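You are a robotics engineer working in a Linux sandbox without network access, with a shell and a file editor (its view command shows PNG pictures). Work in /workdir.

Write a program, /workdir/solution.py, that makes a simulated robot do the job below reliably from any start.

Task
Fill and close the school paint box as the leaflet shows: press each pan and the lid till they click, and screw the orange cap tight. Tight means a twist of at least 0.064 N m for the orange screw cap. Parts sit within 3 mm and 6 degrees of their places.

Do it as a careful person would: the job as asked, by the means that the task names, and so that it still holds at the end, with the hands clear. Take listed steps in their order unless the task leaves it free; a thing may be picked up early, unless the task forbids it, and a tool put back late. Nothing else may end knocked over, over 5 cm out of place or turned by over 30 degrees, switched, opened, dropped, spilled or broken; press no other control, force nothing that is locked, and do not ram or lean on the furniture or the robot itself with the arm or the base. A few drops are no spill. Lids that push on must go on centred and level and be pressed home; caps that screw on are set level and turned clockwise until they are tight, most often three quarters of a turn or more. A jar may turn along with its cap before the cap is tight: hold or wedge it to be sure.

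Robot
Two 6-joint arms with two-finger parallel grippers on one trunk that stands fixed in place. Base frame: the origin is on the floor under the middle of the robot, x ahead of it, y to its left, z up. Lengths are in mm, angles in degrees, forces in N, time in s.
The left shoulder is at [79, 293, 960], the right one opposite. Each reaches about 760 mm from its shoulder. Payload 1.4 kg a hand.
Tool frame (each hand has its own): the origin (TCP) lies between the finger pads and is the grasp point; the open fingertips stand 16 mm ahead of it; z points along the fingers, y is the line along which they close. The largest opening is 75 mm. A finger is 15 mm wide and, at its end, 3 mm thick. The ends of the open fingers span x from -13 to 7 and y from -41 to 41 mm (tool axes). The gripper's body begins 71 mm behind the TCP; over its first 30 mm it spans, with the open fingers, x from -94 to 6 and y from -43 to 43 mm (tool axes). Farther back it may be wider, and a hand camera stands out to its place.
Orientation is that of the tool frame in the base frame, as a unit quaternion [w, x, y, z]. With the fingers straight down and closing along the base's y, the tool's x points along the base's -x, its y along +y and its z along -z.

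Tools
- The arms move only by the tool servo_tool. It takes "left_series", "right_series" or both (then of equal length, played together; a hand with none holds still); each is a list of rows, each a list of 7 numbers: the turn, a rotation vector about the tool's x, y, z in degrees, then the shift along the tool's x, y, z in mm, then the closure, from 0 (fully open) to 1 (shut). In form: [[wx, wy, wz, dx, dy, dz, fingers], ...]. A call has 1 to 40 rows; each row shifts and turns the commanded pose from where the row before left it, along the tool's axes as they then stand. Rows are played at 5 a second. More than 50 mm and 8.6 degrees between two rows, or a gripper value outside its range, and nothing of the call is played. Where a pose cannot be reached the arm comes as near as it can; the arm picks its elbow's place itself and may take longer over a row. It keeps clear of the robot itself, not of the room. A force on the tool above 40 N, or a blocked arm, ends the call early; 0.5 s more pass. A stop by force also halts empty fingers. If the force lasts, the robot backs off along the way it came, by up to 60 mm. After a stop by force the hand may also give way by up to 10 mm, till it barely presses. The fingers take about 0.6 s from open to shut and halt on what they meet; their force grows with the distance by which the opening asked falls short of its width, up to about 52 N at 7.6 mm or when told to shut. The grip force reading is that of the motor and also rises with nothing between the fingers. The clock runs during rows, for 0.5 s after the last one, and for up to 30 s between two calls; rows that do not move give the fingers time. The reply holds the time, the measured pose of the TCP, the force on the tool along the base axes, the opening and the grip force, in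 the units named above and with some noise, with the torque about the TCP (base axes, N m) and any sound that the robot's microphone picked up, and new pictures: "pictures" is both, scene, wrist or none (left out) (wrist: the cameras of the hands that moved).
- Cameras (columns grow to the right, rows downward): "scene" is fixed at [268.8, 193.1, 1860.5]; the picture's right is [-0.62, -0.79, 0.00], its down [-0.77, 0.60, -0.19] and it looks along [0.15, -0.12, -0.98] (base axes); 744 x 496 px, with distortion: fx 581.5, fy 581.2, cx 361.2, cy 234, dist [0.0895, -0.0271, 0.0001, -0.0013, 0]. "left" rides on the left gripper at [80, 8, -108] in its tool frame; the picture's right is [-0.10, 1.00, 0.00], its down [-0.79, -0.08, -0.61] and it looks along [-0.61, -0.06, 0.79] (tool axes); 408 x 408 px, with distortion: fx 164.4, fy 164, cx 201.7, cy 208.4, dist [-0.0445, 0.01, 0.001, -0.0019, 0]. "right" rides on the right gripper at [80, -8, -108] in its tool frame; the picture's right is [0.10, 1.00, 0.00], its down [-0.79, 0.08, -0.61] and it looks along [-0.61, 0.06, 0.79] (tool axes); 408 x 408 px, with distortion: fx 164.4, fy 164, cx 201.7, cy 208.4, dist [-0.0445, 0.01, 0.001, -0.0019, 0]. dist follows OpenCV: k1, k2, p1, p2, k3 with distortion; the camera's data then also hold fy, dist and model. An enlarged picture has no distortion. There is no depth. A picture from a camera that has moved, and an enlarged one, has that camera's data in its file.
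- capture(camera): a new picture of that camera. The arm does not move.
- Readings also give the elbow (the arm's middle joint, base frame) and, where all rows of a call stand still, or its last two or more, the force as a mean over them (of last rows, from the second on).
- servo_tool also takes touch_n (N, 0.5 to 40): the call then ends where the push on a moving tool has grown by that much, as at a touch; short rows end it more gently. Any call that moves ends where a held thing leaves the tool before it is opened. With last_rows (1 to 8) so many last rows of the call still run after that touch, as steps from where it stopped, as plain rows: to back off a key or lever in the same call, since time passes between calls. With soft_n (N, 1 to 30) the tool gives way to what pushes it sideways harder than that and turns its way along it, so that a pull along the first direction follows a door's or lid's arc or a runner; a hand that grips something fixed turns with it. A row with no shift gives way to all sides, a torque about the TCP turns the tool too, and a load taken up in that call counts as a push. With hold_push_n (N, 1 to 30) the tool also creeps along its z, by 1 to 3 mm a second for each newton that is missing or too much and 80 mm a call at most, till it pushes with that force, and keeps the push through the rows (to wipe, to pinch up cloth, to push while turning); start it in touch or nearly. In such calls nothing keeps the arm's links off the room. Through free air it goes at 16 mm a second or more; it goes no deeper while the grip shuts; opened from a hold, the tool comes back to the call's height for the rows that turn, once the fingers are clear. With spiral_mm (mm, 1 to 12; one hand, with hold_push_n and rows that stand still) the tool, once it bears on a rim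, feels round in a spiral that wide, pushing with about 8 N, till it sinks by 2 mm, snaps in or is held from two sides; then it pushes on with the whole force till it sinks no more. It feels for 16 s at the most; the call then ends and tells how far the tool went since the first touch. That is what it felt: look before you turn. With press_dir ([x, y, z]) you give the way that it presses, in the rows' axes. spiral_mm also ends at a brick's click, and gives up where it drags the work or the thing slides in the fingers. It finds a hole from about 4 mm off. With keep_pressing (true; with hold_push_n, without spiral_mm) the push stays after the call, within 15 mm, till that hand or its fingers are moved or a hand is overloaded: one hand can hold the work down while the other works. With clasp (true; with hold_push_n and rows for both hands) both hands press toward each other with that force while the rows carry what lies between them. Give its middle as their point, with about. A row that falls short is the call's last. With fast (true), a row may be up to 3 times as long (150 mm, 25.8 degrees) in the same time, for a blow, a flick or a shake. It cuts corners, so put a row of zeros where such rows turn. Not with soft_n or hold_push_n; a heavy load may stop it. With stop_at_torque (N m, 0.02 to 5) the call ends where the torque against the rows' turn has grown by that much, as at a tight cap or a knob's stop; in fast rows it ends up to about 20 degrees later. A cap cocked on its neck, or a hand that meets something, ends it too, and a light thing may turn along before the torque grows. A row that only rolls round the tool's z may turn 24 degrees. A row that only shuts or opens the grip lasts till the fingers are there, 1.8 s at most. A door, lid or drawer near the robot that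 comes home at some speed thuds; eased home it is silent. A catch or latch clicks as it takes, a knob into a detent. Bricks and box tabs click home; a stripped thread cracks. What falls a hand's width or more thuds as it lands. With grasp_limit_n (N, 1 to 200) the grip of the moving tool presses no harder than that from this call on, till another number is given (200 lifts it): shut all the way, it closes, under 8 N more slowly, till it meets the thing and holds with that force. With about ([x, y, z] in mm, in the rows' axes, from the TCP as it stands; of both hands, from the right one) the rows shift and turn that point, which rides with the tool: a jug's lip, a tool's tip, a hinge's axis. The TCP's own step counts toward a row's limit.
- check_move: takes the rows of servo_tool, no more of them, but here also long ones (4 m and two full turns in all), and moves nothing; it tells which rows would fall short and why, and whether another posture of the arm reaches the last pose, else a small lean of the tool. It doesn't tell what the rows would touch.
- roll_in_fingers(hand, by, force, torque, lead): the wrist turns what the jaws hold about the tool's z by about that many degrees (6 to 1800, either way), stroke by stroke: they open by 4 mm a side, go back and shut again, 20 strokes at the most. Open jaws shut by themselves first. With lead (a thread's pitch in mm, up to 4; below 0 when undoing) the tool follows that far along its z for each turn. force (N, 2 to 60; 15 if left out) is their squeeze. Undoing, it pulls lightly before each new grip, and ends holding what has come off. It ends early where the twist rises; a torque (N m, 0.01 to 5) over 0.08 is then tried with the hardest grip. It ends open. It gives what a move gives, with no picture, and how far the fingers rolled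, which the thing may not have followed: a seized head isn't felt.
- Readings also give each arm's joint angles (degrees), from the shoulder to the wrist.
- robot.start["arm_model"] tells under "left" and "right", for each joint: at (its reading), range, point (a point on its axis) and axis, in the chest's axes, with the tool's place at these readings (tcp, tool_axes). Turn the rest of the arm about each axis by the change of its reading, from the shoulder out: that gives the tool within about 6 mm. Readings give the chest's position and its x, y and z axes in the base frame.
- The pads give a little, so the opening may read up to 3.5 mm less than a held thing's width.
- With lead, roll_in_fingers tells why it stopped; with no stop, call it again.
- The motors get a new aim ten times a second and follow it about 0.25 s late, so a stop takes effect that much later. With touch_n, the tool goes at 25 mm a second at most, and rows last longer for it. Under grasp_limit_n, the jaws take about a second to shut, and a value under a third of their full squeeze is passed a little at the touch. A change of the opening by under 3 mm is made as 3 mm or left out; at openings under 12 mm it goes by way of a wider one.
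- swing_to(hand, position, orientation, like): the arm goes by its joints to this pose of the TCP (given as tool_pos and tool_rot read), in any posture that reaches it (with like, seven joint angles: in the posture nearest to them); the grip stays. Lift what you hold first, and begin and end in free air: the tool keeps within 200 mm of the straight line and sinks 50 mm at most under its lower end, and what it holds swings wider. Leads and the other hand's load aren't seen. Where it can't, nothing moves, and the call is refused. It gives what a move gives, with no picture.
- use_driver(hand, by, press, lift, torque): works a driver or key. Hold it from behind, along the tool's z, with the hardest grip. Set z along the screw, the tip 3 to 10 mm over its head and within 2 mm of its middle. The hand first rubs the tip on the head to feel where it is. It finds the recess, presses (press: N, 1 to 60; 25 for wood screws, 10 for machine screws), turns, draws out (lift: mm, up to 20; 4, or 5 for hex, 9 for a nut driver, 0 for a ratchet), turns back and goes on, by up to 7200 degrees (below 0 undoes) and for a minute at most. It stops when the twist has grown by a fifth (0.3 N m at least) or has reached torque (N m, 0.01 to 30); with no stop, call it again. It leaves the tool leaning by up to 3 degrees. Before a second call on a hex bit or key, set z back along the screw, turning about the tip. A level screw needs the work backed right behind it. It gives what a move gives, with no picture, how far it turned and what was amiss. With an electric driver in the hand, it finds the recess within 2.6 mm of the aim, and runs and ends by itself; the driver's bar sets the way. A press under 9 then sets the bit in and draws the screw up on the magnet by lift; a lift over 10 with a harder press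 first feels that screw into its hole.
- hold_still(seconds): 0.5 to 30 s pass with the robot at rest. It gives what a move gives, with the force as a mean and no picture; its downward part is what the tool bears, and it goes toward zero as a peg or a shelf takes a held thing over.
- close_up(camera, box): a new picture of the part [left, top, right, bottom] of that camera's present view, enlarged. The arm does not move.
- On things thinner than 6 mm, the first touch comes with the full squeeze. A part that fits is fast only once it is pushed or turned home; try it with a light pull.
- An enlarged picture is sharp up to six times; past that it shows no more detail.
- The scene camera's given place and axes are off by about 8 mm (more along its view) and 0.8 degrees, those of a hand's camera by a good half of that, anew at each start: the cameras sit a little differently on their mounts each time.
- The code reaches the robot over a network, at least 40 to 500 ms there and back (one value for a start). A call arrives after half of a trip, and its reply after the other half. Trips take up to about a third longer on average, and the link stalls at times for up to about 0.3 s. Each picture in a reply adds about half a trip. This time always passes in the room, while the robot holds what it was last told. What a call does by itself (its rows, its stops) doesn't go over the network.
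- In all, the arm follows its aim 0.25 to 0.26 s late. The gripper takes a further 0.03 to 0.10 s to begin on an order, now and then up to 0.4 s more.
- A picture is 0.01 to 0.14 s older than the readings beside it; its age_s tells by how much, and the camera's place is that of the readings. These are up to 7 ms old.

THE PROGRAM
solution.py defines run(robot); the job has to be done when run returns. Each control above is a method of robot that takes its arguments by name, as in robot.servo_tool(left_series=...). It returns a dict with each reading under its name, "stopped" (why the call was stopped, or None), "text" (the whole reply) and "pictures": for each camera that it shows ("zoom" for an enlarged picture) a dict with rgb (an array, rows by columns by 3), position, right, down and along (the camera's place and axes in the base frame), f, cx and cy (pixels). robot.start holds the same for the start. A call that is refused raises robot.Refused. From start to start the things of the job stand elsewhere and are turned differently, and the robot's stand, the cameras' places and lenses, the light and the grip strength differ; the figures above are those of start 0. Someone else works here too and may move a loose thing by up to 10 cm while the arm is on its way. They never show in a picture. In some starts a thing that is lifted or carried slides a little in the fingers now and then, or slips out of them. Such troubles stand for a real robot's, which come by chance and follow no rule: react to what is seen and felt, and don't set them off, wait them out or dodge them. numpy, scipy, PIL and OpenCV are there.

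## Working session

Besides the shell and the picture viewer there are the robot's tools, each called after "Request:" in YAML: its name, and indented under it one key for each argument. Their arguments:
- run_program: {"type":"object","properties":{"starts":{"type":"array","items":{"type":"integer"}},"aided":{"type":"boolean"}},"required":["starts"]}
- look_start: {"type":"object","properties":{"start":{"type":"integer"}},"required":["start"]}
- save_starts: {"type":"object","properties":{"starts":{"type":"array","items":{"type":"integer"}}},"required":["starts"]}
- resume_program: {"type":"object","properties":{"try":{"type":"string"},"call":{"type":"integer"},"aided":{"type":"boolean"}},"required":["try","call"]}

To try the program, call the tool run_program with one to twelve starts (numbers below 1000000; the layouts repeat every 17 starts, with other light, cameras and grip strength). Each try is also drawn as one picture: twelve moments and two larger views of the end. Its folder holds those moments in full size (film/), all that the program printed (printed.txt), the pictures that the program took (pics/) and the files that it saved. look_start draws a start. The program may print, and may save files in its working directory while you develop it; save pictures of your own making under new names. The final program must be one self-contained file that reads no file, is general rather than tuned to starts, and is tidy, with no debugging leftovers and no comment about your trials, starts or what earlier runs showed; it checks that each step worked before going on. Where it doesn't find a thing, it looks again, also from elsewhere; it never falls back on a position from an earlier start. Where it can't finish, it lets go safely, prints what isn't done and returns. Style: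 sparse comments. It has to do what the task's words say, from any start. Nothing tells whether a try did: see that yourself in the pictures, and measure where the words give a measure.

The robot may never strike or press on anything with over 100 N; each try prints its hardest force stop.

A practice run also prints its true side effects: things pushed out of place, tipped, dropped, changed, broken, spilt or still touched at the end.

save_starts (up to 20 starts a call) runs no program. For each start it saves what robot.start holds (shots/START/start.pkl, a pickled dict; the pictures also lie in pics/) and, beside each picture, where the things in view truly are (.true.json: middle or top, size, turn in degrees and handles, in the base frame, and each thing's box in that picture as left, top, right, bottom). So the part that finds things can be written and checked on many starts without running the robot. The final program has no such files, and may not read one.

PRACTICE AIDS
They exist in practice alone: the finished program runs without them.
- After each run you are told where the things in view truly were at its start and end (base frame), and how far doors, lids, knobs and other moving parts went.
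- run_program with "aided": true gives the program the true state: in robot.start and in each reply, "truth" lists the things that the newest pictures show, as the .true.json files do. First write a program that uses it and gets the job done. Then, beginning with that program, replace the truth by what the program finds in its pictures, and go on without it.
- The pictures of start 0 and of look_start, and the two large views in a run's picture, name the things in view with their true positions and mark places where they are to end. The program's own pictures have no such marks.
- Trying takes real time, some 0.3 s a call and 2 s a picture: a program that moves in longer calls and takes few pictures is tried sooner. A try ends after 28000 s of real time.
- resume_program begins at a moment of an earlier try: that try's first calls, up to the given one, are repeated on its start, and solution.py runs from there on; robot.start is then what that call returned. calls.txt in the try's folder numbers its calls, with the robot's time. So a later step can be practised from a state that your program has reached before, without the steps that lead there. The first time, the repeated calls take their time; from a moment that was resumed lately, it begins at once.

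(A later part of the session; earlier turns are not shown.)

Request:
run_program:
  starts: [317,318,319,320,321,328,329,330,331,332,342,360]

```text
start 317: the program ran to its end; ended at 2315 s after 1477 calls; force stops 0; side effects: none; picture: runs/050_start317/film.png
truly, at the start (base frame, mm): paint brush middle [501.0, 370.0, 764.0], turned -90.0 degrees; yellow dabber middle [412.0, 444.0, 758.0], turned -16.0 degrees; green eraser middle [426.0, 326.0, 759.0], turned -139.0 degrees; square water well middle [471.0, 257.0, 764.0], turned -72.0 degrees; white paint pan middle [668.0, -365.0, 747.0], turned -91.0 degrees; yellow paint pan middle [508.0, -217.0, 759.0], turned -42.0 degrees; orange paint pan middle [508.0, -292.0, 759.0], turned 4.0 degrees; red paint pan middle [410.0, -154.0, 754.0], turned 90.0 degrees; pink paint pan middle [652.0, -228.0, 759.0], turned 76.0 degrees; purple paint pan middle [506.0, -122.0, 759.0], turned 2.0 degrees; blue paint pan middle [557.0, -102.0, 759.0], turned 92.0 degrees; teal paint pan middle [398.0, -307.0, 751.0], turned 135.0 degrees; green paint pan middle [394.0, -103.0, 747.0], turned -97.0 degrees; brown paint pan middle [602.0, -140.0, 759.0], turned -177.0 degrees; grey paint pan middle [586.0, -240.0, 759.0], turned 62.0 degrees; black paint pan middle [427.0, -232.0, 759.0], turned 135.0 degrees
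truly, at the end (base frame, mm): paint brush middle [524.0, 118.0, 768.0], turned -90.0 degrees; yellow dabber middle [568.0, 2.0, 765.0], turned -90.0 degrees; green eraser middle [526.0, 3.0, 763.0], turned -90.0 degrees; square water well middle [616.0, 2.0, 768.0], turned -1.0 degrees; white paint pan middle [619.0, 186.0, 764.0], turned 89.0 degrees; yellow paint pan middle [619.0, 158.0, 764.0], turned 90.0 degrees; orange paint pan middle [619.0, 130.0, 764.0], turned -90.0 degrees; red paint pan middle [619.0, 102.0, 764.0], turned -90.0 degrees; pink paint pan middle [619.0, 74.0, 764.0], turned 90.0 degrees; purple paint pan middle [619.0, 46.0, 764.0], turned -90.0 degrees; blue paint pan middle [563.0, 186.0, 764.0], turned -90.0 degrees; teal paint pan middle [563.0, 158.0, 764.0], turned 90.0 degrees; green paint pan middle [563.0, 130.0, 764.0], turned -90.0 degrees; brown paint pan middle [563.0, 102.0, 764.0], turned -90.0 degrees; grey paint pan middle [563.0, 74.0, 764.0], turned 90.0 degrees; black paint pan middle [563.0, 46.0, 764.0], turned 91.0 degrees
[284] SETBACK white pan the part is not where it was take transfer advance
[980]   !! left ['follow', 'let_go', 'release'] ['heard: pop']
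[985]  poke pink pan
[1430]  poke brown pan
done 18 cpu 68 clicks 13 mem [206, 201]

start 318: the program ran to its end; ended at 2621 s after 1632 calls; force stops 0; side effects: none; picture: runs/050_start318/film.png
truly, at the start (base frame, mm): paint brush middle [501.0, 370.0, 764.0], turned -90.0 degrees; yellow dabber middle [484.0, 525.0, 755.0], turned 109.0 degrees; green eraser middle [449.0, 440.0, 759.0], turned 68.0 degrees; square water well middle [353.0, 21.0, 757.0], turned -25.0 degrees; white paint pan middle [651.0, -183.0, 759.0], turned 86.0 degrees; yellow paint pan middle [387.0, -288.0, 747.0], turned -123.0 degrees; orange paint pan middle [458.0, -85.0, 759.0], turned 105.0 degrees; red paint pan middle [390.0, -91.0, 747.0], turned -1.0 degrees; pink paint pan middle [498.0, -230.0, 759.0], turned -38.0 degrees; purple paint pan middle [557.0, -180.0, 759.0], turned -153.0 degrees; blue paint pan middle [533.0, -115.0, 759.0], turned 4.0 degrees; teal paint pan middle [594.0, -293.0, 759.0], turned -26.0 degrees; green paint pan middle [431.0, -226.0, 759.0], turned 180.0 degrees; brown paint pan middle [622.0, -114.0, 759.0], turned -123.0 degrees; grey paint pan middle [482.0, -171.0, 759.0], turned 29.0 degrees; black paint pan middle [664.0, -282.0, 759.0], turned -31.0 degrees
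truly, at the end (base frame, mm): paint brush middle [522.0, 121.0, 768.0], turned -90.0 degrees; yellow dabber middle [565.0, 3.0, 765.0], turned 90.0 degrees; green eraser middle [524.0, 3.0, 763.0], turned 90.0 degrees; square water well middle [615.0, 2.0, 768.0], turned -91.0 degrees; white paint pan middle [618.0, 186.0, 763.0], turned 90.0 degrees; yellow paint pan middle [618.0, 158.0, 764.0], turned -90.0 degrees; orange paint pan middle [618.0, 130.0, 764.0], turned 90.0 degrees; red paint pan middle [618.0, 102.0, 764.0], turned 90.0 degrees; pink paint pan middle [618.0, 74.0, 764.0], turned 90.0 degrees; purple paint pan middle [617.0, 46.0, 764.0], turned -90.0 degrees; blue paint pan middle [562.0, 187.0, 764.0], turned 90.0 degrees; teal paint pan middle [562.0, 159.0, 764.0], turned 90.0 degrees; green paint pan middle [562.0, 131.0, 764.0], turned -90.0 degrees; brown paint pan middle [562.0, 103.0, 764.0], turned 90.0 degrees; grey paint pan middle [562.0, 75.0, 764.0], turned -90.0 degrees; black paint pan middle [561.0, 47.0, 764.0], turned -90.0 degrees
[588]   !! left ['follow', 'let_go', 'release'] ['heard: pop']
[594]  poke orange pan
[822]  poke pink pan
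[1134]   !! left ['follow', 'let_go', 'release'] ['heard: pop']
[1139]  poke blue pan
[1496] SETBACK grey pan the part is not where it was take transfer advance
[1835] SETBACK water well the part may not be in its place transfer advance persist
done 18 cpu 78 clicks 13 mem [208, 198]

start 319: the program ran to its end; ended at 1676 s after 1328 calls; force stops 0; side effects: none; picture: runs/050_start319/film.png
truly, at the start (base frame, mm): paint brush middle [451.0, 220.0, 764.0], turned -90.0 degrees; yellow dabber middle [372.0, 340.0, 761.0], turned 51.0 degrees; green eraser middle [378.0, 155.0, 759.0], turned 143.0 degrees; square water well middle [641.0, 42.0, 764.0], turned -110.0 degrees; white paint pan middle [384.0, -327.0, 759.0], turned -155.0 degrees; yellow paint pan middle [342.0, -251.0, 747.0], turned -60.0 degrees; orange paint pan middle [598.0, -277.0, 759.0], turned -150.0 degrees; red paint pan middle [501.0, -456.0, 759.0], turned -155.0 degrees; pink paint pan middle [589.0, -486.0, 755.0], turned 12.0 degrees; purple paint pan middle [350.0, -452.0, 747.0], turned -87.0 degrees; blue paint pan middle [545.0, -377.0, 759.0], turned 18.0 degrees; teal paint pan middle [597.0, -342.0, 759.0], turned -130.0 degrees; green paint pan middle [584.0, -433.0, 759.0], turned -55.0 degrees; brown paint pan middle [451.0, -238.0, 759.0], turned -137.0 degrees; grey paint pan middle [379.0, -382.0, 759.0], turned 179.0 degrees; black paint pan middle [484.0, -371.0, 759.0], turned -172.0 degrees
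truly, at the end (base frame, mm): paint brush middle [473.0, -33.0, 768.0], turned -90.0 degrees; yellow dabber middle [518.0, -149.0, 765.0], turned 90.0 degrees; green eraser middle [474.0, -148.0, 763.0], turned 90.0 degrees; square water well middle [565.0, -148.0, 768.0], turned 179.0 degrees; white paint pan middle [568.0, 36.0, 764.0], turned -90.0 degrees; yellow paint pan middle [568.0, 8.0, 764.0], turned -90.0 degrees; orange paint pan middle [568.0, -20.0, 764.0], turned -91.0 degrees; red paint pan middle [568.0, -48.0, 764.0], turned -90.0 degrees; pink paint pan middle [568.0, -76.0, 764.0], turned 90.0 degrees; purple paint pan middle [568.0, -104.0, 764.0], turned -89.0 degrees; blue paint pan middle [512.0, 36.0, 764.0], turned 90.0 degrees; teal paint pan middle [512.0, 8.0, 763.0], turned -89.0 degrees; green paint pan middle [512.0, -20.0, 764.0], turned 90.0 degrees; brown paint pan middle [512.0, -48.0, 764.0], turned 90.0 degrees; grey paint pan middle [512.0, -76.0, 764.0], turned -90.0 degrees; black paint pan middle [512.0, -104.0, 764.0], turned -90.0 degrees
[322]  inserted white pan False [-185.2 -363.    -3.5   -0.2    0.9  -64.6]
[495]  poke orange pan
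[568]   !! right ['follow', 'let_go', 'release'] ['heard: pop', 'stops so far: 1']
[573]  poke red pan
[718] SETBACK blue pan the part is not where it was take transfer advance
[950] SETBACK brown pan the part is not where it was take transfer advance
done 18 cpu 95 clicks 13 mem [212, 205]

start 320: the program ran to its end; ended at 3227 s after 1990 calls; force stops 0; side effects: none; picture: runs/050_start320/film.png
truly, at the start (base frame, mm): paint brush middle [501.0, 320.0, 764.0], turned -90.0 degrees; yellow dabber middle [442.0, 462.0, 758.0], turned -90.0 degrees; green eraser middle [442.0, 295.0, 759.0], turned -106.0 degrees; square water well middle [373.0, 383.0, 752.0], turned 103.0 degrees; white paint pan middle [671.0, -247.0, 759.0], turned -131.0 degrees; yellow paint pan middle [401.0, -217.0, 751.0], turned 169.0 degrees; orange paint pan middle [396.0, -275.0, 751.0], turned -139.0 degrees; red paint pan middle [628.0, -373.0, 759.0], turned 90.0 degrees; pink paint pan middle [537.0, -281.0, 759.0], turned 58.0 degrees; purple paint pan middle [389.0, -343.0, 747.0], turned 70.0 degrees; blue paint pan middle [619.0, -270.0, 759.0], turned 34.0 degrees; teal paint pan middle [649.0, -194.0, 759.0], turned -152.0 degrees; green paint pan middle [542.0, -139.0, 759.0], turned 92.0 degrees; brown paint pan middle [579.0, -387.0, 754.0], turned 161.0 degrees; grey paint pan middle [593.0, -156.0, 759.0], turned -170.0 degrees; black paint pan middle [462.0, -255.0, 759.0], turned -118.0 degrees
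truly, at the end (base frame, mm): paint brush middle [525.0, 71.0, 770.0], turned -98.0 degrees; yellow dabber middle [552.0, -49.0, 769.0], turned 82.0 degrees; green eraser middle [511.0, -43.0, 767.0], turned -98.0 degrees; square water well middle [600.0, -56.0, 772.0], turned 171.0 degrees; white paint pan middle [629.0, 125.0, 764.0], turned 81.0 degrees; yellow paint pan middle [625.0, 98.0, 764.0], turned 82.0 degrees; orange paint pan middle [621.0, 70.0, 765.0], turned 82.0 degrees; red paint pan middle [617.0, 42.0, 765.0], turned 82.0 degrees; pink paint pan middle [613.0, 14.0, 766.0], turned 81.0 degrees; purple paint pan middle [609.0, -13.0, 766.0], turned 83.0 degrees; blue paint pan middle [573.0, 133.0, 764.0], turned -98.0 degrees; teal paint pan middle [569.0, 105.0, 764.0], turned -98.0 degrees; green paint pan middle [566.0, 77.0, 765.0], turned 82.0 degrees; brown paint pan middle [562.0, 50.0, 765.0], turned -98.0 degrees; grey paint pan middle [558.0, 22.0, 766.0], turned -98.0 degrees; black paint pan middle [554.0, -6.0, 766.0], turned -98.0 degrees
[352] SETBACK white pan the part is not where it was take transfer advance
[372] SETBACK white pan the part is not where it was take transfer advance
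[448] SETBACK white pan the part is not where it was take transfer advance
[518] SETBACK white pan the part is not where it was take transfer advance
[785]  poke yellow pan
[915]   !! left ['grip', 'let_go', 'release'] ["left hand out of reach, approached as far as the arm can: row 
[1058]  poke red pan
[1101]  inserted pink pan False [ -81.7 -304.7   -4.3    0.1    0.3  -32.2]
done 18 cpu 124 clicks 13 mem [219, 219]

start 321: the program ran to its end; ended at 1680 s after 1164 calls; force stops 0; side effects: none; picture: runs/050_start321/film.png
truly, at the start (base frame, mm): paint brush middle [350.0, 270.0, 764.0], turned -90.0 degrees; yellow dabber middle [292.0, 376.0, 761.0], turned -177.0 degrees; green eraser middle [273.0, 166.0, 759.0], turned 13.0 degrees; square water well middle [272.0, 107.0, 764.0], turned 38.0 degrees; white paint pan middle [261.0, -408.0, 755.0], turned 72.0 degrees; yellow paint pan middle [363.0, -329.0, 759.0], turned -36.0 degrees; orange paint pan middle [521.0, -237.0, 759.0], turned 8.0 degrees; red paint pan middle [362.0, -273.0, 759.0], turned 171.0 degrees; pink paint pan middle [491.0, -424.0, 759.0], turned -113.0 degrees; purple paint pan middle [344.0, -396.0, 759.0], turned -18.0 degrees; blue paint pan middle [474.0, -252.0, 759.0], turned 79.0 degrees; teal paint pan middle [530.0, -319.0, 759.0], turned 28.0 degrees; green paint pan middle [278.0, -274.0, 759.0], turned 97.0 degrees; brown paint pan middle [454.0, -187.0, 759.0], turned 53.0 degrees; grey paint pan middle [455.0, -369.0, 759.0], turned -30.0 degrees; black paint pan middle [254.0, -349.0, 747.0], turned -11.0 degrees
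truly, at the end (base frame, mm): paint brush middle [373.0, 19.0, 768.0], turned -90.0 degrees; yellow dabber middle [417.0, -97.0, 765.0], turned 90.0 degrees; green eraser middle [374.0, -97.0, 763.0], turned -89.0 degrees; square water well middle [465.0, -97.0, 768.0], turned -2.0 degrees; white paint pan middle [468.0, 87.0, 764.0], turned -90.0 degrees; yellow paint pan middle [468.0, 59.0, 764.0], turned 90.0 degrees; orange paint pan middle [468.0, 31.0, 764.0], turned 90.0 degrees; red paint pan middle [468.0, 3.0, 764.0], turned -90.0 degrees; pink paint pan middle [468.0, -25.0, 764.0], turned -90.0 degrees; purple paint pan middle [468.0, -53.0, 764.0], turned 90.0 degrees; blue paint pan middle [412.0, 87.0, 764.0], turned -90.0 degrees; teal paint pan middle [412.0, 59.0, 764.0], turned 89.0 degrees; green paint pan middle [412.0, 31.0, 764.0], turned 90.0 degrees; brown paint pan middle [412.0, 3.0, 764.0], turned 90.0 degrees; grey paint pan middle [412.0, -25.0, 764.0], turned 90.0 degrees; black paint pan middle [412.0, -53.0, 764.0], turned 90.0 degrees
[652] SETBACK blue pan the part is not where it was take transfer advance
done 18 cpu 61 clicks 13 mem [192, 192]

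start 328: the program ran to its end; ended at 1346 s after 1087 calls; force stops 0; side effects: none; picture: runs/050_start328/film.png
truly, at the start (base frame, mm): paint brush middle [351.0, 370.0, 764.0], turned -90.0 degrees; yellow dabber middle [294.0, 227.0, 761.0], turned -33.0 degrees; green eraser middle [307.0, 153.0, 759.0], turned 25.0 degrees; square water well middle [251.0, 290.0, 758.0], turned -1.0 degrees; white paint pan middle [238.0, -143.0, 747.0], turned -42.0 degrees; yellow paint pan middle [363.0, -236.0, 759.0], turned 21.0 degrees; orange paint pan middle [497.0, -99.0, 759.0], turned 52.0 degrees; red paint pan middle [410.0, -95.0, 759.0], turned -90.0 degrees; pink paint pan middle [434.0, -223.0, 759.0], turned 150.0 degrees; purple paint pan middle [500.0, -163.0, 759.0], turned -28.0 degrees; blue paint pan middle [237.0, -200.0, 747.0], turned 154.0 degrees; teal paint pan middle [341.0, -323.0, 759.0], turned -96.0 degrees; green paint pan middle [284.0, -184.0, 759.0], turned -88.0 degrees; brown paint pan middle [241.0, -255.0, 747.0], turned 65.0 degrees; grey paint pan middle [306.0, -251.0, 759.0], turned -147.0 degrees; black paint pan middle [402.0, -290.0, 759.0], turned -115.0 degrees
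truly, at the end (base frame, mm): paint brush middle [373.0, 118.0, 768.0], turned -90.0 degrees; yellow dabber middle [417.0, 2.0, 765.0], turned -91.0 degrees; green eraser middle [375.0, 2.0, 763.0], turned -90.0 degrees; square water well middle [465.0, 2.0, 768.0], turned 88.0 degrees; white paint pan middle [469.0, 186.0, 764.0], turned -90.0 degrees; yellow paint pan middle [469.0, 158.0, 764.0], turned -90.0 degrees; orange paint pan middle [468.0, 130.0, 764.0], turned 90.0 degrees; red paint pan middle [468.0, 102.0, 764.0], turned -90.0 degrees; pink paint pan middle [468.0, 74.0, 764.0], turned -90.0 degrees; purple paint pan middle [468.0, 46.0, 764.0], turned 90.0 degrees; blue paint pan middle [413.0, 186.0, 764.0], turned 90.0 degrees; teal paint pan middle [413.0, 158.0, 764.0], turned -90.0 degrees; green paint pan middle [412.0, 130.0, 764.0], turned -90.0 degrees; brown paint pan middle [412.0, 102.0, 764.0], turned 89.0 degrees; grey paint pan middle [412.0, 74.0, 764.0], turned -91.0 degrees; black paint pan middle [412.0, 46.0, 764.0], turned -91.0 degrees
[389]  poke red pan
[510] SETBACK blue pan the part is not where it was take transfer advance
[1218] SETBACK dabber the part may not be in its place transfer advance persist
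done 18 cpu 63 clicks 13 mem [199, 188]

start 329: the program ran to its end; ended at 2478 s after 1575 calls; force stops 0; side effects: none; picture: runs/050_start329/film.png
truly, at the start (base frame, mm): paint brush middle [501.0, 370.0, 764.0], turned -90.0 degrees; yellow dabber middle [426.0, 514.0, 758.0], turned -58.0 degrees; green eraser middle [460.0, 225.0, 759.0], turned -103.0 degrees; square water well middle [461.0, 372.0, 764.0], turned -107.0 degrees; white paint pan middle [525.0, -292.0, 759.0], turned 57.0 degrees; yellow paint pan middle [466.0, -299.0, 759.0], turned 92.0 degrees; orange paint pan middle [649.0, -241.0, 759.0], turned 117.0 degrees; red paint pan middle [586.0, -86.0, 759.0], turned 155.0 degrees; pink paint pan middle [523.0, -150.0, 759.0], turned -6.0 degrees; purple paint pan middle [572.0, -218.0, 759.0], turned 55.0 degrees; blue paint pan middle [579.0, -138.0, 759.0], turned -99.0 degrees; teal paint pan middle [422.0, -235.0, 759.0], turned -62.0 degrees; green paint pan middle [482.0, -96.0, 759.0], turned 47.0 degrees; brown paint pan middle [662.0, -102.0, 759.0], turned -69.0 degrees; grey paint pan middle [650.0, -166.0, 759.0], turned 69.0 degrees; black paint pan middle [424.0, -157.0, 759.0], turned -116.0 degrees
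truly, at the end (base frame, mm): paint brush middle [523.0, 119.0, 768.0], turned -89.0 degrees; yellow dabber middle [568.0, 1.0, 765.0], turned -89.0 degrees; green eraser middle [525.0, 1.0, 763.0], turned -90.0 degrees; square water well middle [616.0, 2.0, 768.0], turned -92.0 degrees; white paint pan middle [618.0, 186.0, 764.0], turned 91.0 degrees; yellow paint pan middle [618.0, 158.0, 764.0], turned 91.0 degrees; orange paint pan middle [618.0, 130.0, 764.0], turned 91.0 degrees; red paint pan middle [618.0, 102.0, 764.0], turned 91.0 degrees; pink paint pan middle [618.0, 74.0, 764.0], turned -89.0 degrees; purple paint pan middle [618.0, 46.0, 764.0], turned 91.0 degrees; blue paint pan middle [562.0, 186.0, 764.0], turned 90.0 degrees; teal paint pan middle [562.0, 158.0, 764.0], turned -90.0 degrees; green paint pan middle [562.0, 130.0, 764.0], turned 91.0 degrees; brown paint pan middle [562.0, 102.0, 764.0], turned -89.0 degrees; grey paint pan middle [562.0, 74.0, 764.0], turned 91.0 degrees; black paint pan middle [562.0, 46.0, 764.0], turned -90.0 degrees

done 18 cpu 79 clicks 13 mem [203, 198]

start 330: the program ran to its end; ended at 1983 s after 1334 calls; force stops 0; side effects: none; picture: runs/050_start330/film.png
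truly, at the start (base frame, mm): paint brush middle [450.0, 370.0, 764.0], turned -90.0 degrees; yellow dabber middle [532.0, 274.0, 761.0], turned -117.0 degrees; green eraser middle [391.0, 500.0, 759.0], turned -128.0 degrees; square water well middle [350.0, 266.0, 758.0], turned -166.0 degrees; white paint pan middle [397.0, -348.0, 751.0], turned 41.0 degrees; yellow paint pan middle [462.0, -272.0, 759.0], turned 178.0 degrees; orange paint pan middle [388.0, -120.0, 759.0], turned 100.0 degrees; red paint pan middle [546.0, -108.0, 759.0], turned 151.0 degrees; pink paint pan middle [483.0, -214.0, 759.0], turned -147.0 degrees; purple paint pan middle [594.0, -209.0, 759.0], turned -84.0 degrees; blue paint pan middle [466.0, -125.0, 759.0], turned -108.0 degrees; teal paint pan middle [564.0, -255.0, 759.0], turned -122.0 degrees; green paint pan middle [542.0, -200.0, 759.0], turned 62.0 degrees; brown paint pan middle [510.0, -308.0, 759.0], turned 109.0 degrees; grey paint pan middle [374.0, -210.0, 759.0], turned 47.0 degrees; black paint pan middle [340.0, -264.0, 747.0], turned 33.0 degrees
truly, at the end (base frame, mm): paint brush middle [473.0, 118.0, 768.0], turned -90.0 degrees; yellow dabber middle [516.0, 4.0, 765.0], turned -90.0 degrees; green eraser middle [475.0, 3.0, 763.0], turned -90.0 degrees; square water well middle [565.0, 3.0, 768.0], turned 180.0 degrees; white paint pan middle [568.0, 187.0, 764.0], turned -90.0 degrees; yellow paint pan middle [568.0, 159.0, 764.0], turned 90.0 degrees; orange paint pan middle [568.0, 131.0, 764.0], turned 90.0 degrees; red paint pan middle [568.0, 103.0, 764.0], turned 90.0 degrees; pink paint pan middle [568.0, 75.0, 764.0], turned -90.0 degrees; purple paint pan middle [568.0, 47.0, 764.0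], turned -90.0 degrees; blue paint pan middle [512.0, 187.0, 764.0], turned -90.0 degrees; teal paint pan middle [512.0, 159.0, 764.0], turned -90.0 degrees; green paint pan middle [512.0, 131.0, 764.0], turned 90.0 degrees; brown paint pan middle [512.0, 103.0, 764.0], turned 90.0 degrees; grey paint pan middle [512.0, 75.0, 764.0], turned 90.0 degrees; black paint pan middle [512.0, 47.0, 764.0], turned 90.0 degrees
[688]   !! right ['grip', 'let_go', 'release'] ["right hand out of reach, approached as far as the arm can: ro
[812]  poke blue pan
done 18 cpu 77 clicks 13 mem [201, 193]

start 331: the program ran to its end; ended at 1756 s after 1412 calls; force stops 0; side effects: none; picture: runs/050_start331/film.png
truly, at the start (base frame, mm): paint brush middle [450.0, 320.0, 764.0], turned -90.0 degrees; yellow dabber middle [404.0, 464.0, 758.0], turned 65.0 degrees; green eraser middle [377.0, 237.0, 759.0], turned 113.0 degrees; square water well middle [407.0, 88.0, 764.0], turned -151.0 degrees; white paint pan middle [536.0, -346.0, 759.0], turned -45.0 degrees; yellow paint pan middle [355.0, -261.0, 747.0], turned 165.0 degrees; orange paint pan middle [598.0, -243.0, 759.0], turned -90.0 degrees; red paint pan middle [510.0, -145.0, 759.0], turned -90.0 degrees; pink paint pan middle [623.0, -335.0, 759.0], turned -7.0 degrees; purple paint pan middle [528.0, -220.0, 759.0], turned 85.0 degrees; blue paint pan middle [432.0, -246.0, 759.0], turned 150.0 degrees; teal paint pan middle [557.0, -266.0, 759.0], turned -180.0 degrees; green paint pan middle [343.0, -201.0, 747.0], turned 95.0 degrees; brown paint pan middle [608.0, -179.0, 759.0], turned 31.0 degrees; grey paint pan middle [351.0, -346.0, 747.0], turned -21.0 degrees; black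 paint pan middle [410.0, -162.0, 759.0], turned 128.0 degrees
truly, at the end (base frame, mm): paint brush middle [473.0, 68.0, 768.0], turned -90.0 degrees; yellow dabber middle [516.0, -48.0, 765.0], turned -90.0 degrees; green eraser middle [475.0, -48.0, 763.0], turned 90.0 degrees; square water well middle [565.0, -47.0, 768.0], turned 178.0 degrees; white paint pan middle [569.0, 136.0, 764.0], turned -90.0 degrees; yellow paint pan middle [569.0, 108.0, 764.0], turned 90.0 degrees; orange paint pan middle [568.0, 80.0, 764.0], turned 90.0 degrees; red paint pan middle [568.0, 52.0, 764.0], turned 90.0 degrees; pink paint pan middle [568.0, 24.0, 764.0], turned 90.0 degrees; purple paint pan middle [568.0, -4.0, 764.0], turned 90.0 degrees; blue paint pan middle [513.0, 137.0, 764.0], turned -90.0 degrees; teal paint pan middle [513.0, 109.0, 764.0], turned 90.0 degrees; green paint pan middle [512.0, 81.0, 764.0], turned 90.0 degrees; brown paint pan middle [512.0, 53.0, 764.0], turned 90.0 degrees; grey paint pan middle [512.0, 25.0, 764.0], turned 90.0 degrees; black paint pan middle [512.0, -3.0, 764.0], turned -90.0 degrees
[226] SETBACK white pan the part is not where it was take transfer advance
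[742]   !! right ['follow', 'let_go', 'release'] ['heard: pop']
[746]  poke purple pan
[1176] SETBACK water well the part may not be in its place transfer advance persist
done 18 cpu 88 clicks 13 mem [205, 201]

start 332: the program ran to its end; ended at 2013 s after 1340 calls; force stops 0; side effects: none; picture: runs/050_start332/film.png
truly, at the start (base frame, mm): paint brush middle [451.0, 270.0, 764.0], turned -90.0 degrees; yellow dabber middle [384.0, 391.0, 761.0], turned -119.0 degrees; green eraser middle [580.0, 157.0, 759.0], turned 76.0 degrees; square water well middle [381.0, 289.0, 764.0], turned 21.0 degrees; white paint pan middle [518.0, -421.0, 759.0], turned 11.0 degrees; yellow paint pan middle [352.0, -188.0, 747.0], turned -33.0 degrees; orange paint pan middle [607.0, -272.0, 759.0], turned -134.0 degrees; red paint pan middle [351.0, -415.0, 747.0], turned 17.0 degrees; pink paint pan middle [573.0, -350.0, 759.0], turned -114.0 degrees; purple paint pan middle [446.0, -216.0, 759.0], turned 89.0 degrees; blue paint pan middle [437.0, -326.0, 759.0], turned -180.0 degrees; teal paint pan middle [521.0, -370.0, 759.0], turned 6.0 degrees; green paint pan middle [547.0, -254.0, 759.0], turned 17.0 degrees; brown paint pan middle [625.0, -196.0, 759.0], turned -5.0 degrees; grey paint pan middle [498.0, -265.0, 759.0], turned -91.0 degrees; black paint pan middle [338.0, -330.0, 747.0], turned -35.0 degrees
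truly, at the end (base frame, mm): paint brush middle [474.0, 18.0, 768.0], turned -90.0 degrees; yellow dabber middle [517.0, -98.0, 765.0], turned 90.0 degrees; green eraser middle [475.0, -98.0, 763.0], turned 90.0 degrees; square water well middle [566.0, -99.0, 768.0], turned -180.0 degrees; white paint pan middle [568.0, 86.0, 764.0], turned -90.0 degrees; yellow paint pan middle [568.0, 58.0, 764.0], turned -90.0 degrees; orange paint pan middle [568.0, 30.0, 764.0], turned -89.0 degrees; red paint pan middle [568.0, 2.0, 764.0], turned 90.0 degrees; pink paint pan middle [568.0, -26.0, 764.0], turned -90.0 degrees; purple paint pan middle [568.0, -54.0, 764.0], turned -90.0 degrees; blue paint pan middle [512.0, 86.0, 764.0], turned -90.0 degrees; teal paint pan middle [512.0, 58.0, 764.0], turned 90.0 degrees; green paint pan middle [512.0, 30.0, 764.0], turned 90.0 degrees; brown paint pan middle [512.0, 2.0, 764.0], turned 90.0 degrees; grey paint pan middle [512.0, -26.0, 764.0], turned -90.0 degrees; black paint pan middle [512.0, -54.0, 764.0], turned 90.0 degrees
[397]  poke yellow pan
[862] SETBACK brown pan the part is far off its place line_up insert transfer
[865]   !! right ['follow', 'slide', 'recover'] ['right hand out of reach, approached as far as the arm can: r
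[940]  poke brown pan
[1846]  inserted dabber False [  -0.     1.8    3.2    0.1   13.  -179.3]
done 18 cpu 73 clicks 13 mem [209, 198]

start 342: the program ran to its end; ended at 1486 s after 1202 calls; force stops 0; side effects: none; picture: runs/050_start342/film.png
truly, at the start (base frame, mm): paint brush middle [501.0, 320.0, 764.0], turned -90.0 degrees; yellow dabber middle [499.0, 447.0, 761.0], turned 114.0 degrees; green eraser middle [424.0, 358.0, 759.0], turned 86.0 degrees; square water well middle [444.0, 259.0, 764.0], turned -54.0 degrees; white paint pan middle [565.0, -373.0, 759.0], turned -141.0 degrees; yellow paint pan middle [671.0, -213.0, 759.0], turned -154.0 degrees; orange paint pan middle [649.0, -387.0, 754.0], turned 2.0 degrees; red paint pan middle [648.0, -145.0, 759.0], turned -33.0 degrees; pink paint pan middle [670.0, -323.0, 759.0], turned -52.0 degrees; purple paint pan middle [438.0, -254.0, 759.0], turned -29.0 degrees; blue paint pan middle [441.0, -172.0, 759.0], turned -18.0 degrees; teal paint pan middle [579.0, -294.0, 759.0], turned 16.0 degrees; green paint pan middle [391.0, -308.0, 747.0], turned -121.0 degrees; brown paint pan middle [506.0, -224.0, 759.0], turned -131.0 degrees; grey paint pan middle [388.0, -211.0, 747.0], turned 32.0 degrees; black paint pan middle [449.0, -382.0, 756.0], turned -42.0 degrees
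truly, at the end (base frame, mm): paint brush middle [501.0, 320.0, 764.0], turned -90.0 degrees; yellow dabber middle [499.0, 447.0, 761.0], turned 114.0 degrees; green eraser middle [424.0, 358.0, 759.0], turned 85.0 degrees; square water well middle [614.0, -45.0, 773.0], turned -177.0 degrees; white paint pan middle [617.0, 135.0, 764.0], turned -90.0 degrees; yellow paint pan middle [617.0, 107.0, 764.0], turned -91.0 degrees; orange paint pan middle [617.0, 79.0, 764.0], turned 90.0 degrees; red paint pan middle [617.0, 51.0, 764.0], turned -90.0 degrees; pink paint pan middle [617.0, 23.0, 764.0], turned -90.0 degrees; purple paint pan middle [617.0, -5.0, 764.0], turned -90.0 degrees; blue paint pan middle [561.0, 135.0, 764.0], turned 90.0 degrees; teal paint pan middle [562.0, 107.0, 763.0], turned 90.0 degrees; green paint pan middle [561.0, 79.0, 764.0], turned -90.0 degrees; brown paint pan middle [561.0, 51.0, 764.0], turned -90.0 degrees; grey paint pan middle [561.0, 23.0, 764.0], turned 90.0 degrees; black paint pan middle [561.0, -5.0, 764.0], turned 90.0 degrees
Stopped: the water well does not go in. Not done: water well, cap, brush, eraser, dabber, lid
[408]  poke yellow pan
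[515]  poke orange pan
[1073]  poke grey pan
[1254] SETBACK water well the part may not be in its place transfer advance persist
[1263] SETBACK water well no hand can take the part to its place take transfer advance
[1280] SETBACK water well no hand can take the part to its place take transfer advance
[1294] SETBACK water well no hand can take the part to its place take transfer advance
[1306] SETBACK water well no hand can take the part to its place take transfer advance
done 12 cpu 96 clicks 12 mem [194, 190]

start 360: the program ran to its end; ended at 1960 s after 1373 calls; force stops 0; side effects: none; picture: runs/050_start360/film.png
truly, at the start (base frame, mm): paint brush middle [501.0, 270.0, 764.0], turned -90.0 degrees; yellow dabber middle [402.0, 292.0, 754.0], turned 103.0 degrees; green eraser middle [483.0, 423.0, 754.0], turned 96.0 degrees; square water well middle [696.0, 47.0, 764.0], turned -44.0 degrees; white paint pan middle [582.0, -188.0, 759.0], turned -104.0 degrees; yellow paint pan middle [559.0, -279.0, 759.0], turned -170.0 degrees; orange paint pan middle [643.0, -386.0, 759.0], turned -88.0 degrees; red paint pan middle [429.0, -197.0, 759.0], turned 27.0 degrees; pink paint pan middle [399.0, -323.0, 747.0], turned -151.0 degrees; purple paint pan middle [630.0, -214.0, 759.0], turned -34.0 degrees; blue paint pan middle [630.0, -285.0, 759.0], turned 158.0 degrees; teal paint pan middle [681.0, -312.0, 759.0], turned -117.0 degrees; green paint pan middle [476.0, -227.0, 759.0], turned -96.0 degrees; brown paint pan middle [519.0, -266.0, 759.0], turned 7.0 degrees; grey paint pan middle [423.0, -376.0, 759.0], turned -166.0 degrees; black paint pan middle [525.0, -189.0, 759.0], turned -91.0 degrees
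truly, at the end (base frame, mm): paint brush middle [524.0, 17.0, 768.0], turned -90.0 degrees; yellow dabber middle [568.0, -98.0, 765.0], turned 90.0 degrees; green eraser middle [525.0, -99.0, 763.0], turned 90.0 degrees; square water well middle [616.0, -99.0, 768.0], turned -92.0 degrees; white paint pan middle [619.0, 85.0, 764.0], turned -90.0 degrees; yellow paint pan middle [619.0, 57.0, 764.0], turned 90.0 degrees; orange paint pan middle [619.0, 29.0, 764.0], turned -89.0 degrees; red paint pan middle [619.0, 1.0, 764.0], turned 91.0 degrees; pink paint pan middle [619.0, -27.0, 764.0], turned -90.0 degrees; purple paint pan middle [619.0, -55.0, 764.0], turned -90.0 degrees; blue paint pan middle [563.0, 85.0, 764.0], turned -90.0 degrees; teal paint pan middle [563.0, 57.0, 764.0], turned -89.0 degrees; green paint pan middle [563.0, 29.0, 764.0], turned -89.0 degrees; brown paint pan middle [563.0, 1.0, 764.0], turned 91.0 degrees; grey paint pan middle [563.0, -27.0, 764.0], turned -90.0 degrees; black paint pan middle [563.0, -55.0, 764.0], turned -90.0 degrees
[546]   !! right ['grip', 'let_go', 'release'] ["right hand out of reach, approached as far as the arm can: ro
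[604]   !! right ['grip', 'let_go', 'release'] ["right hand out of reach, approached as far as the arm can: ro
done 18 cpu 74 clicks 13 mem [204, 192]
```

```bash
cd /workdir; grep -c waited runs/050_start*/trace.txt | tr '\n' ' '; echo; w(){ awk -F'[[|]' -v a=$2 -v b=$3 '$2>=a && $2<=b' runs/050_start$1/trace.txt | grep -v 'box [lr] \|hold \|slid' | cut -c1-200; echo; }; w 342 1195 1300; grep '\*\*\|=====' runs/050_start320/trace.txt | cut -c1-190 | tail -n +14
```

```text
runs/050_start317/trace.txt:1 runs/050_start318/trace.txt:8 runs/050_start319/trace.txt:3 runs/050_start320/trace.txt:14 runs/050_start321/trace.txt:2 runs/050_start328/trace.txt:2 runs/050_start329/trace.txt:8 runs/050_start330/trace.txt:4 runs/050_start331/trace.txt:4 runs/050_start332/trace.txt:5 runs/050_start342/trace.txt:4 runs/050_start360/trace.txt:6 
[1199|322]   let_go 50.0 [-0.3 -0.4  2.9] [-1. -1.  1.] at [-124.5   97.1   25.3] yaw -30 w 33.3
[1204|322] plan right at [-121.7   95.6   12.7] w 34.0 tilt 38 cost 8.2 g [-7.  0. 14.] askew 0 margin 39
[1213|323]    track find<take 0.78 129 [ 0.6  1.   0.5 -1.8  0.9  0. ] open 47.9
[1217|324]    track find<take 0.76 129 [-1.9  0.9  0.4 -0.3  0.2  0.3] open 47.9
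[1220|325]    track find<take 0.7 102 [-0.6 -2.2  1.  -1.2 -1.1 -4.1] open 47.9
[1223|326]  taken 33.0 paint []
[1223|326]  bring insert [ 39.  -88.   45.5] tilt 38 up [0. 0. 1.]
[1233|330]   offset line_up [-0.  -1.3 -5.9 -0.7  1.7 -0.1] F [ 0.3 -0.7 -0.2]
[1236|332]   offset line_up [ 1.4  0.9 -1.  -0.2  0.9 -0.1] F [-1.7 -0.8  0.2]
[1239|334]   offset line_up [ 2.2  1.7  3.1  0.3  0.3 -0. ] F [-0.1 -0.1 -0.5]
[1242|336]   offset line_up [ 3.7  1.2 -3.3 -0.6  0.5  0.1] F [2.2 1.4 0.9]
[1248|338]   offset feel_in [ 0.9  0.8 -1.7 -0.4  0.6  0.1] F [2.4 1.3 1.5]
[1248|338]   let_go 44.0 [2.4 1.3 1.5] [-4. 10.  4.] at [ 30.  -90.   31.3] yaw 0 w 33.0
[1254|340]    seat well 1 0.14 27 [ 0.   0.1  0.1 -0.   0.   0. ]
[1254|340] ** SETBACK water well the part may not be in its place transfer advance persist
[1256|340]  look_again well [ 39.  -88.   16.5]
[1263|346]    seat well 3 0.33 81 [ 0.   0.5  1.2 -0.5  0.  -0. ]
[1263|346]    track views_of<look_in_box 0.82 118 [ 0.8  4.5  5.5 18.9  0.1  3.4] open 75.0
[1263|346]    track views_of<look_in_box 0.83 118 [ 0.8  4.5  5.5 18.9 -0.   3.4] open 75.0
[1263|346]    track views_of<look_in_box 0.61 103 [  2.6   3.4   2.7   9.6   3.5 -10.5] open 75.0
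[1263|346]    track views_of<look_in_box 0.69 120 [-0.9  3.   6.4 18.7  1.2 -0.3] open 75.0
[1263|346]    track views_of<look_in_box 0.47 120 [ 2.6  3.3  3.6  7.6 -9.5  6.4] open 75.0
[1263|346]    track views_of<look_in_box 0.58 114 [-1.4  0.6  6.8 12.7  0.9 -5. ] open 75.0
[1263|346]    track views_of<look_in_box 0.6 95 [-0.3  3.8  4.9 14.7  1.   0.2] open 75.0
[1263|346]    track views_of<look_in_box 0.49 117 [ 4.7  3.4  2.6  5.3 -1.9  0.6] open 75.0
[1263|346]    track views_of<look_in_box 0.48 101 [ 4.9  2.5  2.9 10.6  2.9 -5.8] open 75.0
[1263|346]   in_box True [ 38.8 -83.8  22.1] [-3.1 32.5 94.5]
[1263|346] ** SETBACK water well no hand can take the part to its place take transfer advance
[1268|346]  look_again well [ 38.8 -83.8  22.1]
[1280|352]    seat well 3 0.95 81 [ 0.  -0.1 -0.3  0.1 -1.  -0.3]
[1280|352]   in_box True [ 38.8 -83.8  21.8] [-1.4 32.5 94.6]
[1280|352] ** SETBACK water well no hand can take the part to its place take transfer advance
[1283|352]  look_again well [ 38.8 -83.8  21.8]
[1294|357]    waited ['views_of', 'look_in_box']
[1294|358]    seat well 3 0.96 81 [-0.3 -0.2  0.3 -0.  -0.4 -0.1]
[1294|358]   in_box True [ 38.5 -84.   22. ] [-0.8 32.5 94.6]
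[1294|358] ** SETBACK water well no hand can take the part to its place take transfer advance
[1298|358]  look_again well [ 38.5 -84.   22. ]

[1193|239] **   !! left ['grip', 'let_go', 'release'] ["left hand out of reach, approached as far as the arm can: row 1 (row 1: the arm can't take that pose from this posture; short by 0.0 m
[1197|239] **  poke pink pan
[1201|239] **   !! left ['follow', 'travel', 'poke'] ['stops so far: 1', 'stopped in row 6 (left hand): the held thing left the tool; the commanded pose is now the measured one']
[1224|240] ===== purple pan cpu 45 [184, 177]
[1301|259] ===== blue pan cpu 47 [184, 179]
[1374|274] **  inserted blue pan False [-118.8  -77.2   -4.3   -0.7    0.1  -44.7]
[1460|291] ===== teal pan cpu 52 [184, 182]
[1580|313] ===== green pan cpu 55 [184, 182]
[1691|334] ===== brown pan cpu 59 [184, 181]
[1798|354] ===== grey pan cpu 62 [184, 184]
[1860|367] ===== black pan cpu 64 [190, 186]
[1910|381] **   !! right ['grip', 'let_go', 'release'] ["right hand out of reach, approached as far as the arm can: row 1 (row 1: the arm can't take that pose from this posture; short by 0.0
[1914|381] ===== water well cpu 66 [192, 186]
[2031|406] ** SETBACK water well the part may not be in its place transfer advance persist
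[2055|414] ===== cap cpu 71 [197, 191]
[2119|434] ** SETBACK cap the cap is not on its neck advance persist fit_in
[2459|469] ===== brush cpu 81 [197, 195]
[2758|558] **  inserted brush False [ 0.2  0.6  0.5 -0.2  0.  -0.3]
[2766|559] ** SETBACK brush something is in the way transfer advance persist
[2888|598] ===== eraser cpu 106 [201, 197]
[2909|605] **  inserted eraser False [-81.2 342.5  -3.3  -0.2   0.9 -16.4]
[3019|637] ===== dabber cpu 112 [207, 202]
[3124|660] ===== lid cpu 117 [214, 192]
```

```bash
cd /workdir; python dev/build.py; ls -la solution.py; grep -n "def " src/70_job.py src/58_plan.py; sed -n 1,140p src/58_plan.py
```

```text
2395 lines
-rw-r--r-- 1 agent agent 120645 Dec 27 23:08 solution.py
src/70_job.py:13:def widest_opening(tool, width, terrain, gaps):
src/70_job.py:20:def lift_for(shape):
src/70_job.py:25:def in_the_way(part):
src/70_job.py:32:def is_in_place(place, step):
src/70_job.py:47:    def __init__(self, robot):
src/70_job.py:52:    def clicked(self):
src/70_job.py:55:    def carry_out(self):
src/70_job.py:63:    def review(self, struck):
src/70_job.py:77:    def has_stayed(self, part, step, struck):
src/70_job.py:84:    def fit_in(self, step, doubted=None):
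src/70_job.py:87:    def persist(self, attempt, step, doubted=None):
src/70_job.py:102:    def clear_away(self, part, step):
src/70_job.py:107:    def advance(self, part, step):
src/70_job.py:128:    def shows_bottom(self, part):
src/70_job.py:132:    def transfer(self, part, step, direct):
src/70_job.py:145:    def plan_for(self, part, step):
src/70_job.py:150:    def recover(self, part, step):
src/70_job.py:164:    def find(self, arm, part, place, first=False):
src/70_job.py:191:    def take(self, part, plan, step, direct):
src/70_job.py:223:    def check_hold(self, part):
src/70_job.py:248:    def bring(self, part, place):
src/70_job.py:254:    def release(self, part, terrain, gaps):
src/70_job.py:264:    def put_down(self, part, plan):
src/70_job.py:279:    def offset(self, part, place):
src/70_job.py:288:    def insert(self, part, plan, step, goal):
src/70_job.py:312:    def line_up(self, part, place):
src/70_job.py:322:    def feel_in(self, part, goal, depth, aims):
src/70_job.py:339:    def seat_view(self, arm, part, place):
src/70_job.py:343:    def seat_seen(self, arm, part, place):
src/70_job.py:347:    def rest_seen(self, part, step):
src/70_job.py:356:    def poke(self, part, step):
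src/70_job.py:378:    def stroke_for(self, cap, axis):
src/70_job.py:395:    def tighten(self, cap, step):
src/70_job.py:420:    def turn_cap(self, arm, stroke, cap):
src/70_job.py:437:    def left_to_do(self):
src/70_job.py:440:    def stand_clear(self):
src/70_job.py:455:def run(robot):
src/58_plan.py:10:def slant(tools, shape=None):
src/58_plan.py:15:def free_spots(terrain, shape, near, most=14):
src/58_plan.py:34:    def __init__(self, arms, terrain, shape, goal, shunned):
src/58_plan.py:56:    def best_for_grasps(self, costs):
src/58_plan.py:62:    def first_grasp(self, place, direct=True, shun=()):
src/58_plan.py:71:    def pick(self, place, terrain, later, shun):
src/58_plan.py:89:    def to_goal(self, arm, hold, width):
src/58_plan.py:95:    def to_spot(self, part):


# ---------------------------------------------------------------- planning transfers

TRANSFER = 3.5  # the cost of picking a part up once more
# place: the part's pose; grasp: the tool's pose in its frame; hold: its pose in tool axes once it is pinched.
Pick = collections.namedtuple("Pick", "cost arm place grasp hold width")


def slant(tools, shape=None):
    """The cost of fitting a part in with the hand leaning, when the camera sees the box at a flat angle."""
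    return (np.arccos(np.clip(-tools[..., 2, 2], -1, 1)) / DEG / (25 if shape is LID else 30)) ** 3


def free_spots(terrain, shape, near, most=14):
    """Places on the board with room to put a part down, beginning with those nearest to a point."""
    room = int(norm(np.sort(shape.half)[1:])) + 7
    spots = grid(BOARD[0] + min(room, 85), BOARD[1] - (room, min(room, 85)), 0, 6.0).reshape(-1, 3)
    spots = spots[terrain.widened(room).at(spots) < 1]
    spots, kept = spots[np.argsort(norm(spots - near))], []
    while len(spots) and len(kept) < most:
        kept.append(spots[0])
        spots = spots[norm(spots - spots[0]) > 35 + 4 * len(kept)]
    return np.reshape(kept, (-1, 3))


class Plan:
    """The cheapest chain of transfers that takes a part to its goal.

    On the way the part may be put down on the board, to be turned over or taken up by the other hand.
    togo holds the cost that remains from each free spot and way of resting there.
    """

    def __init__(self, arms, terrain, shape, goal, shunned):
        self.arms, self.shape, self.grasps = arms, shape, grasps_of(shape)
        self.terrain, self.roomy, self.goals = terrain, terrain.widened(3), goal @ pose(shape.turns)
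        ground = Terrain(np.maximum(terrain.height, shunned.height))
        self.spots = free_spots(ground, shape, apply(inv(arms[0].cal.box), [(430, 0, 752)])[0])
        grasps, turns = self.grasps, facing(YAWS[:, None], TILTS)
        tools, spare = self.goals[:, None] @ grasps.tools, 10 if shape is LID else 2
        self.finish = np.array([(strain(arm, tools, grasps.widths, terrain, (1, 7), spare) + slant(tools, shape)).min(0)
                                for arm in arms])
        tools = pose(turns, self.spots[:, None, None] + 16 * Z - turns @ NIP)
        hands = np.stack([strain(arm, tools, grasps.widths.max(), self.roomy, (10, 16), 6) for arm in arms], 1).astype(np.float32)
        self.togo, level = np.full((len(self.spots), len(RESTS)), np.inf, np.float32), grasps.level
        for _ in range(4):
            put = np.full((len(arms), len(grasps.grasp)), np.inf)
            for hand, togo in zip(hands, self.togo):
                put = np.minimum(put, (hand[..., grasps.tilt] + togo[grasps.rests]).min(1))
            self.onward = self.best_for_grasps(put + grasps.stance_costs)
            held = (np.minimum(self.finish, self.onward) + grasps.costs + TRANSFER)[:, grasps.grasp] + grasps.stance_costs
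            for hand, togo in zip(hands, self.togo):
                taken = (hand[..., grasps.tilt[level]] + held[:, None, level].astype(np.float32)).min(0)
                np.minimum.at(togo, grasps.rests[:, level].ravel(), taken.ravel())

    def best_for_grasps(self, costs):
        best = np.full(self.finish.shape, np.inf)
        for row, values in zip(best, costs):
            np.minimum.at(row, self.grasps.grasp, values)
        return best

    def first_grasp(self, place, direct=True, shun=()):
        """The best way to pick the part up, with less room to spare if need be."""
        later = (np.minimum(self.finish, self.onward) if direct else self.onward) + self.grasps.costs
        for margin in (3, 1, 0):
            pick = self.pick(place, self.terrain.widened(margin), later, shun)
            if np.isfinite(pick.cost):
                return pick
        raise Setback("no hand can take the part to its place")

    def pick(self, place, terrain, later, shun):
        """Where the part is hard to get at, the hand may come in a little askew. It shuns the grasps that failed."""
        grasps, places, options = self.grasps, place @ pose(self.shape.turns), []
        square = places[:, None] @ grasps.tools
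        for twist, lean in itertools.product((0, -5, 5, -10, 10), (0, -2.5, 2.5)):
            turns = rot(Z, twist * DEG) @ square[..., :3, :3] @ rot(Y, lean * DEG)
            tools = pose(turns, square[..., :3, 3] + (square[..., :3, :3] - turns) @ NIP)
            now = np.array([strain(arm, tools, grasps.widths, terrain, (0, 7, 14)) for arm in self.arms])
            costs = now + later[:, None] + abs(twist) / 8
            for arm, failed in shun:
                costs[self.arms.index(arm)] += 0.5 + 2.5 * np.exp(-(norm(turns - failed[:3, :3]).max(-1) / 0.4) ** 2)
            best = side, turn, k = np.unravel_index(costs.argmin(), costs.shape)
            options.append(Pick(costs[best], self.arms[side], places[turn], inv(places[turn]) @ tools[turn, k],
                                inv(grasps.tools[k]), grasps.widths[k]))
            if len(options) == 1 and now[best] < 3.5 and np.isfinite(costs[best]):
                break
        return min(options, key=lambda option: option.cost)

    def to_goal(self, arm, hold, width):
        """The cost of taking the held part to its goal, and its pose there."""
        tools = self.goals @ inv(hold)
        costs = strain(arm, pose(None, Z) @ tools, width, self.terrain, (0, 7), -3) + slant(tools, self.shape)
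        return costs.min(), self.goals[costs.argmin()]

    def to_spot(self, part):
        """The cost of going on by way of the board, and the held part's pose as it is put down there."""
        arm, hold, width = part.holder, part.hold, part.width
        closing = hold[1, :3]
        turns = RESTS[:, None] @ rot(closing, np.arange(-45, 46, TURN_STEP) * DEG)
        face, fall, _ = settling(self.shape, turns[..., 2, :])
        rest, lean = np.nonzero((face == np.arange(len(RESTS))[:, None] % 6) & np.isfinite(fall) & (abs(turns @ closing)[..., 2] < 0.3))
        turns = turns[rest, lean]
        heights = -(turns[:, 2] @ np.concatenate(self.shape.hulls).T).min(1)
        places = pose(turns, self.spots[:, None] + heights[:, None] * Z)
        costs = strain(arm, places @ inv(hold), width, self.roomy, (0, 10, 16), 2) + fall[rest, lean]
        costs += np.minimum(self.togo[:, self.grasps.kinds[rest]], 99)
        if not np.isfinite(costs).any():
            return np.inf, part.pose
        return costs.min(), places[np.unravel_index(costs.argmin(), costs.shape)]
```

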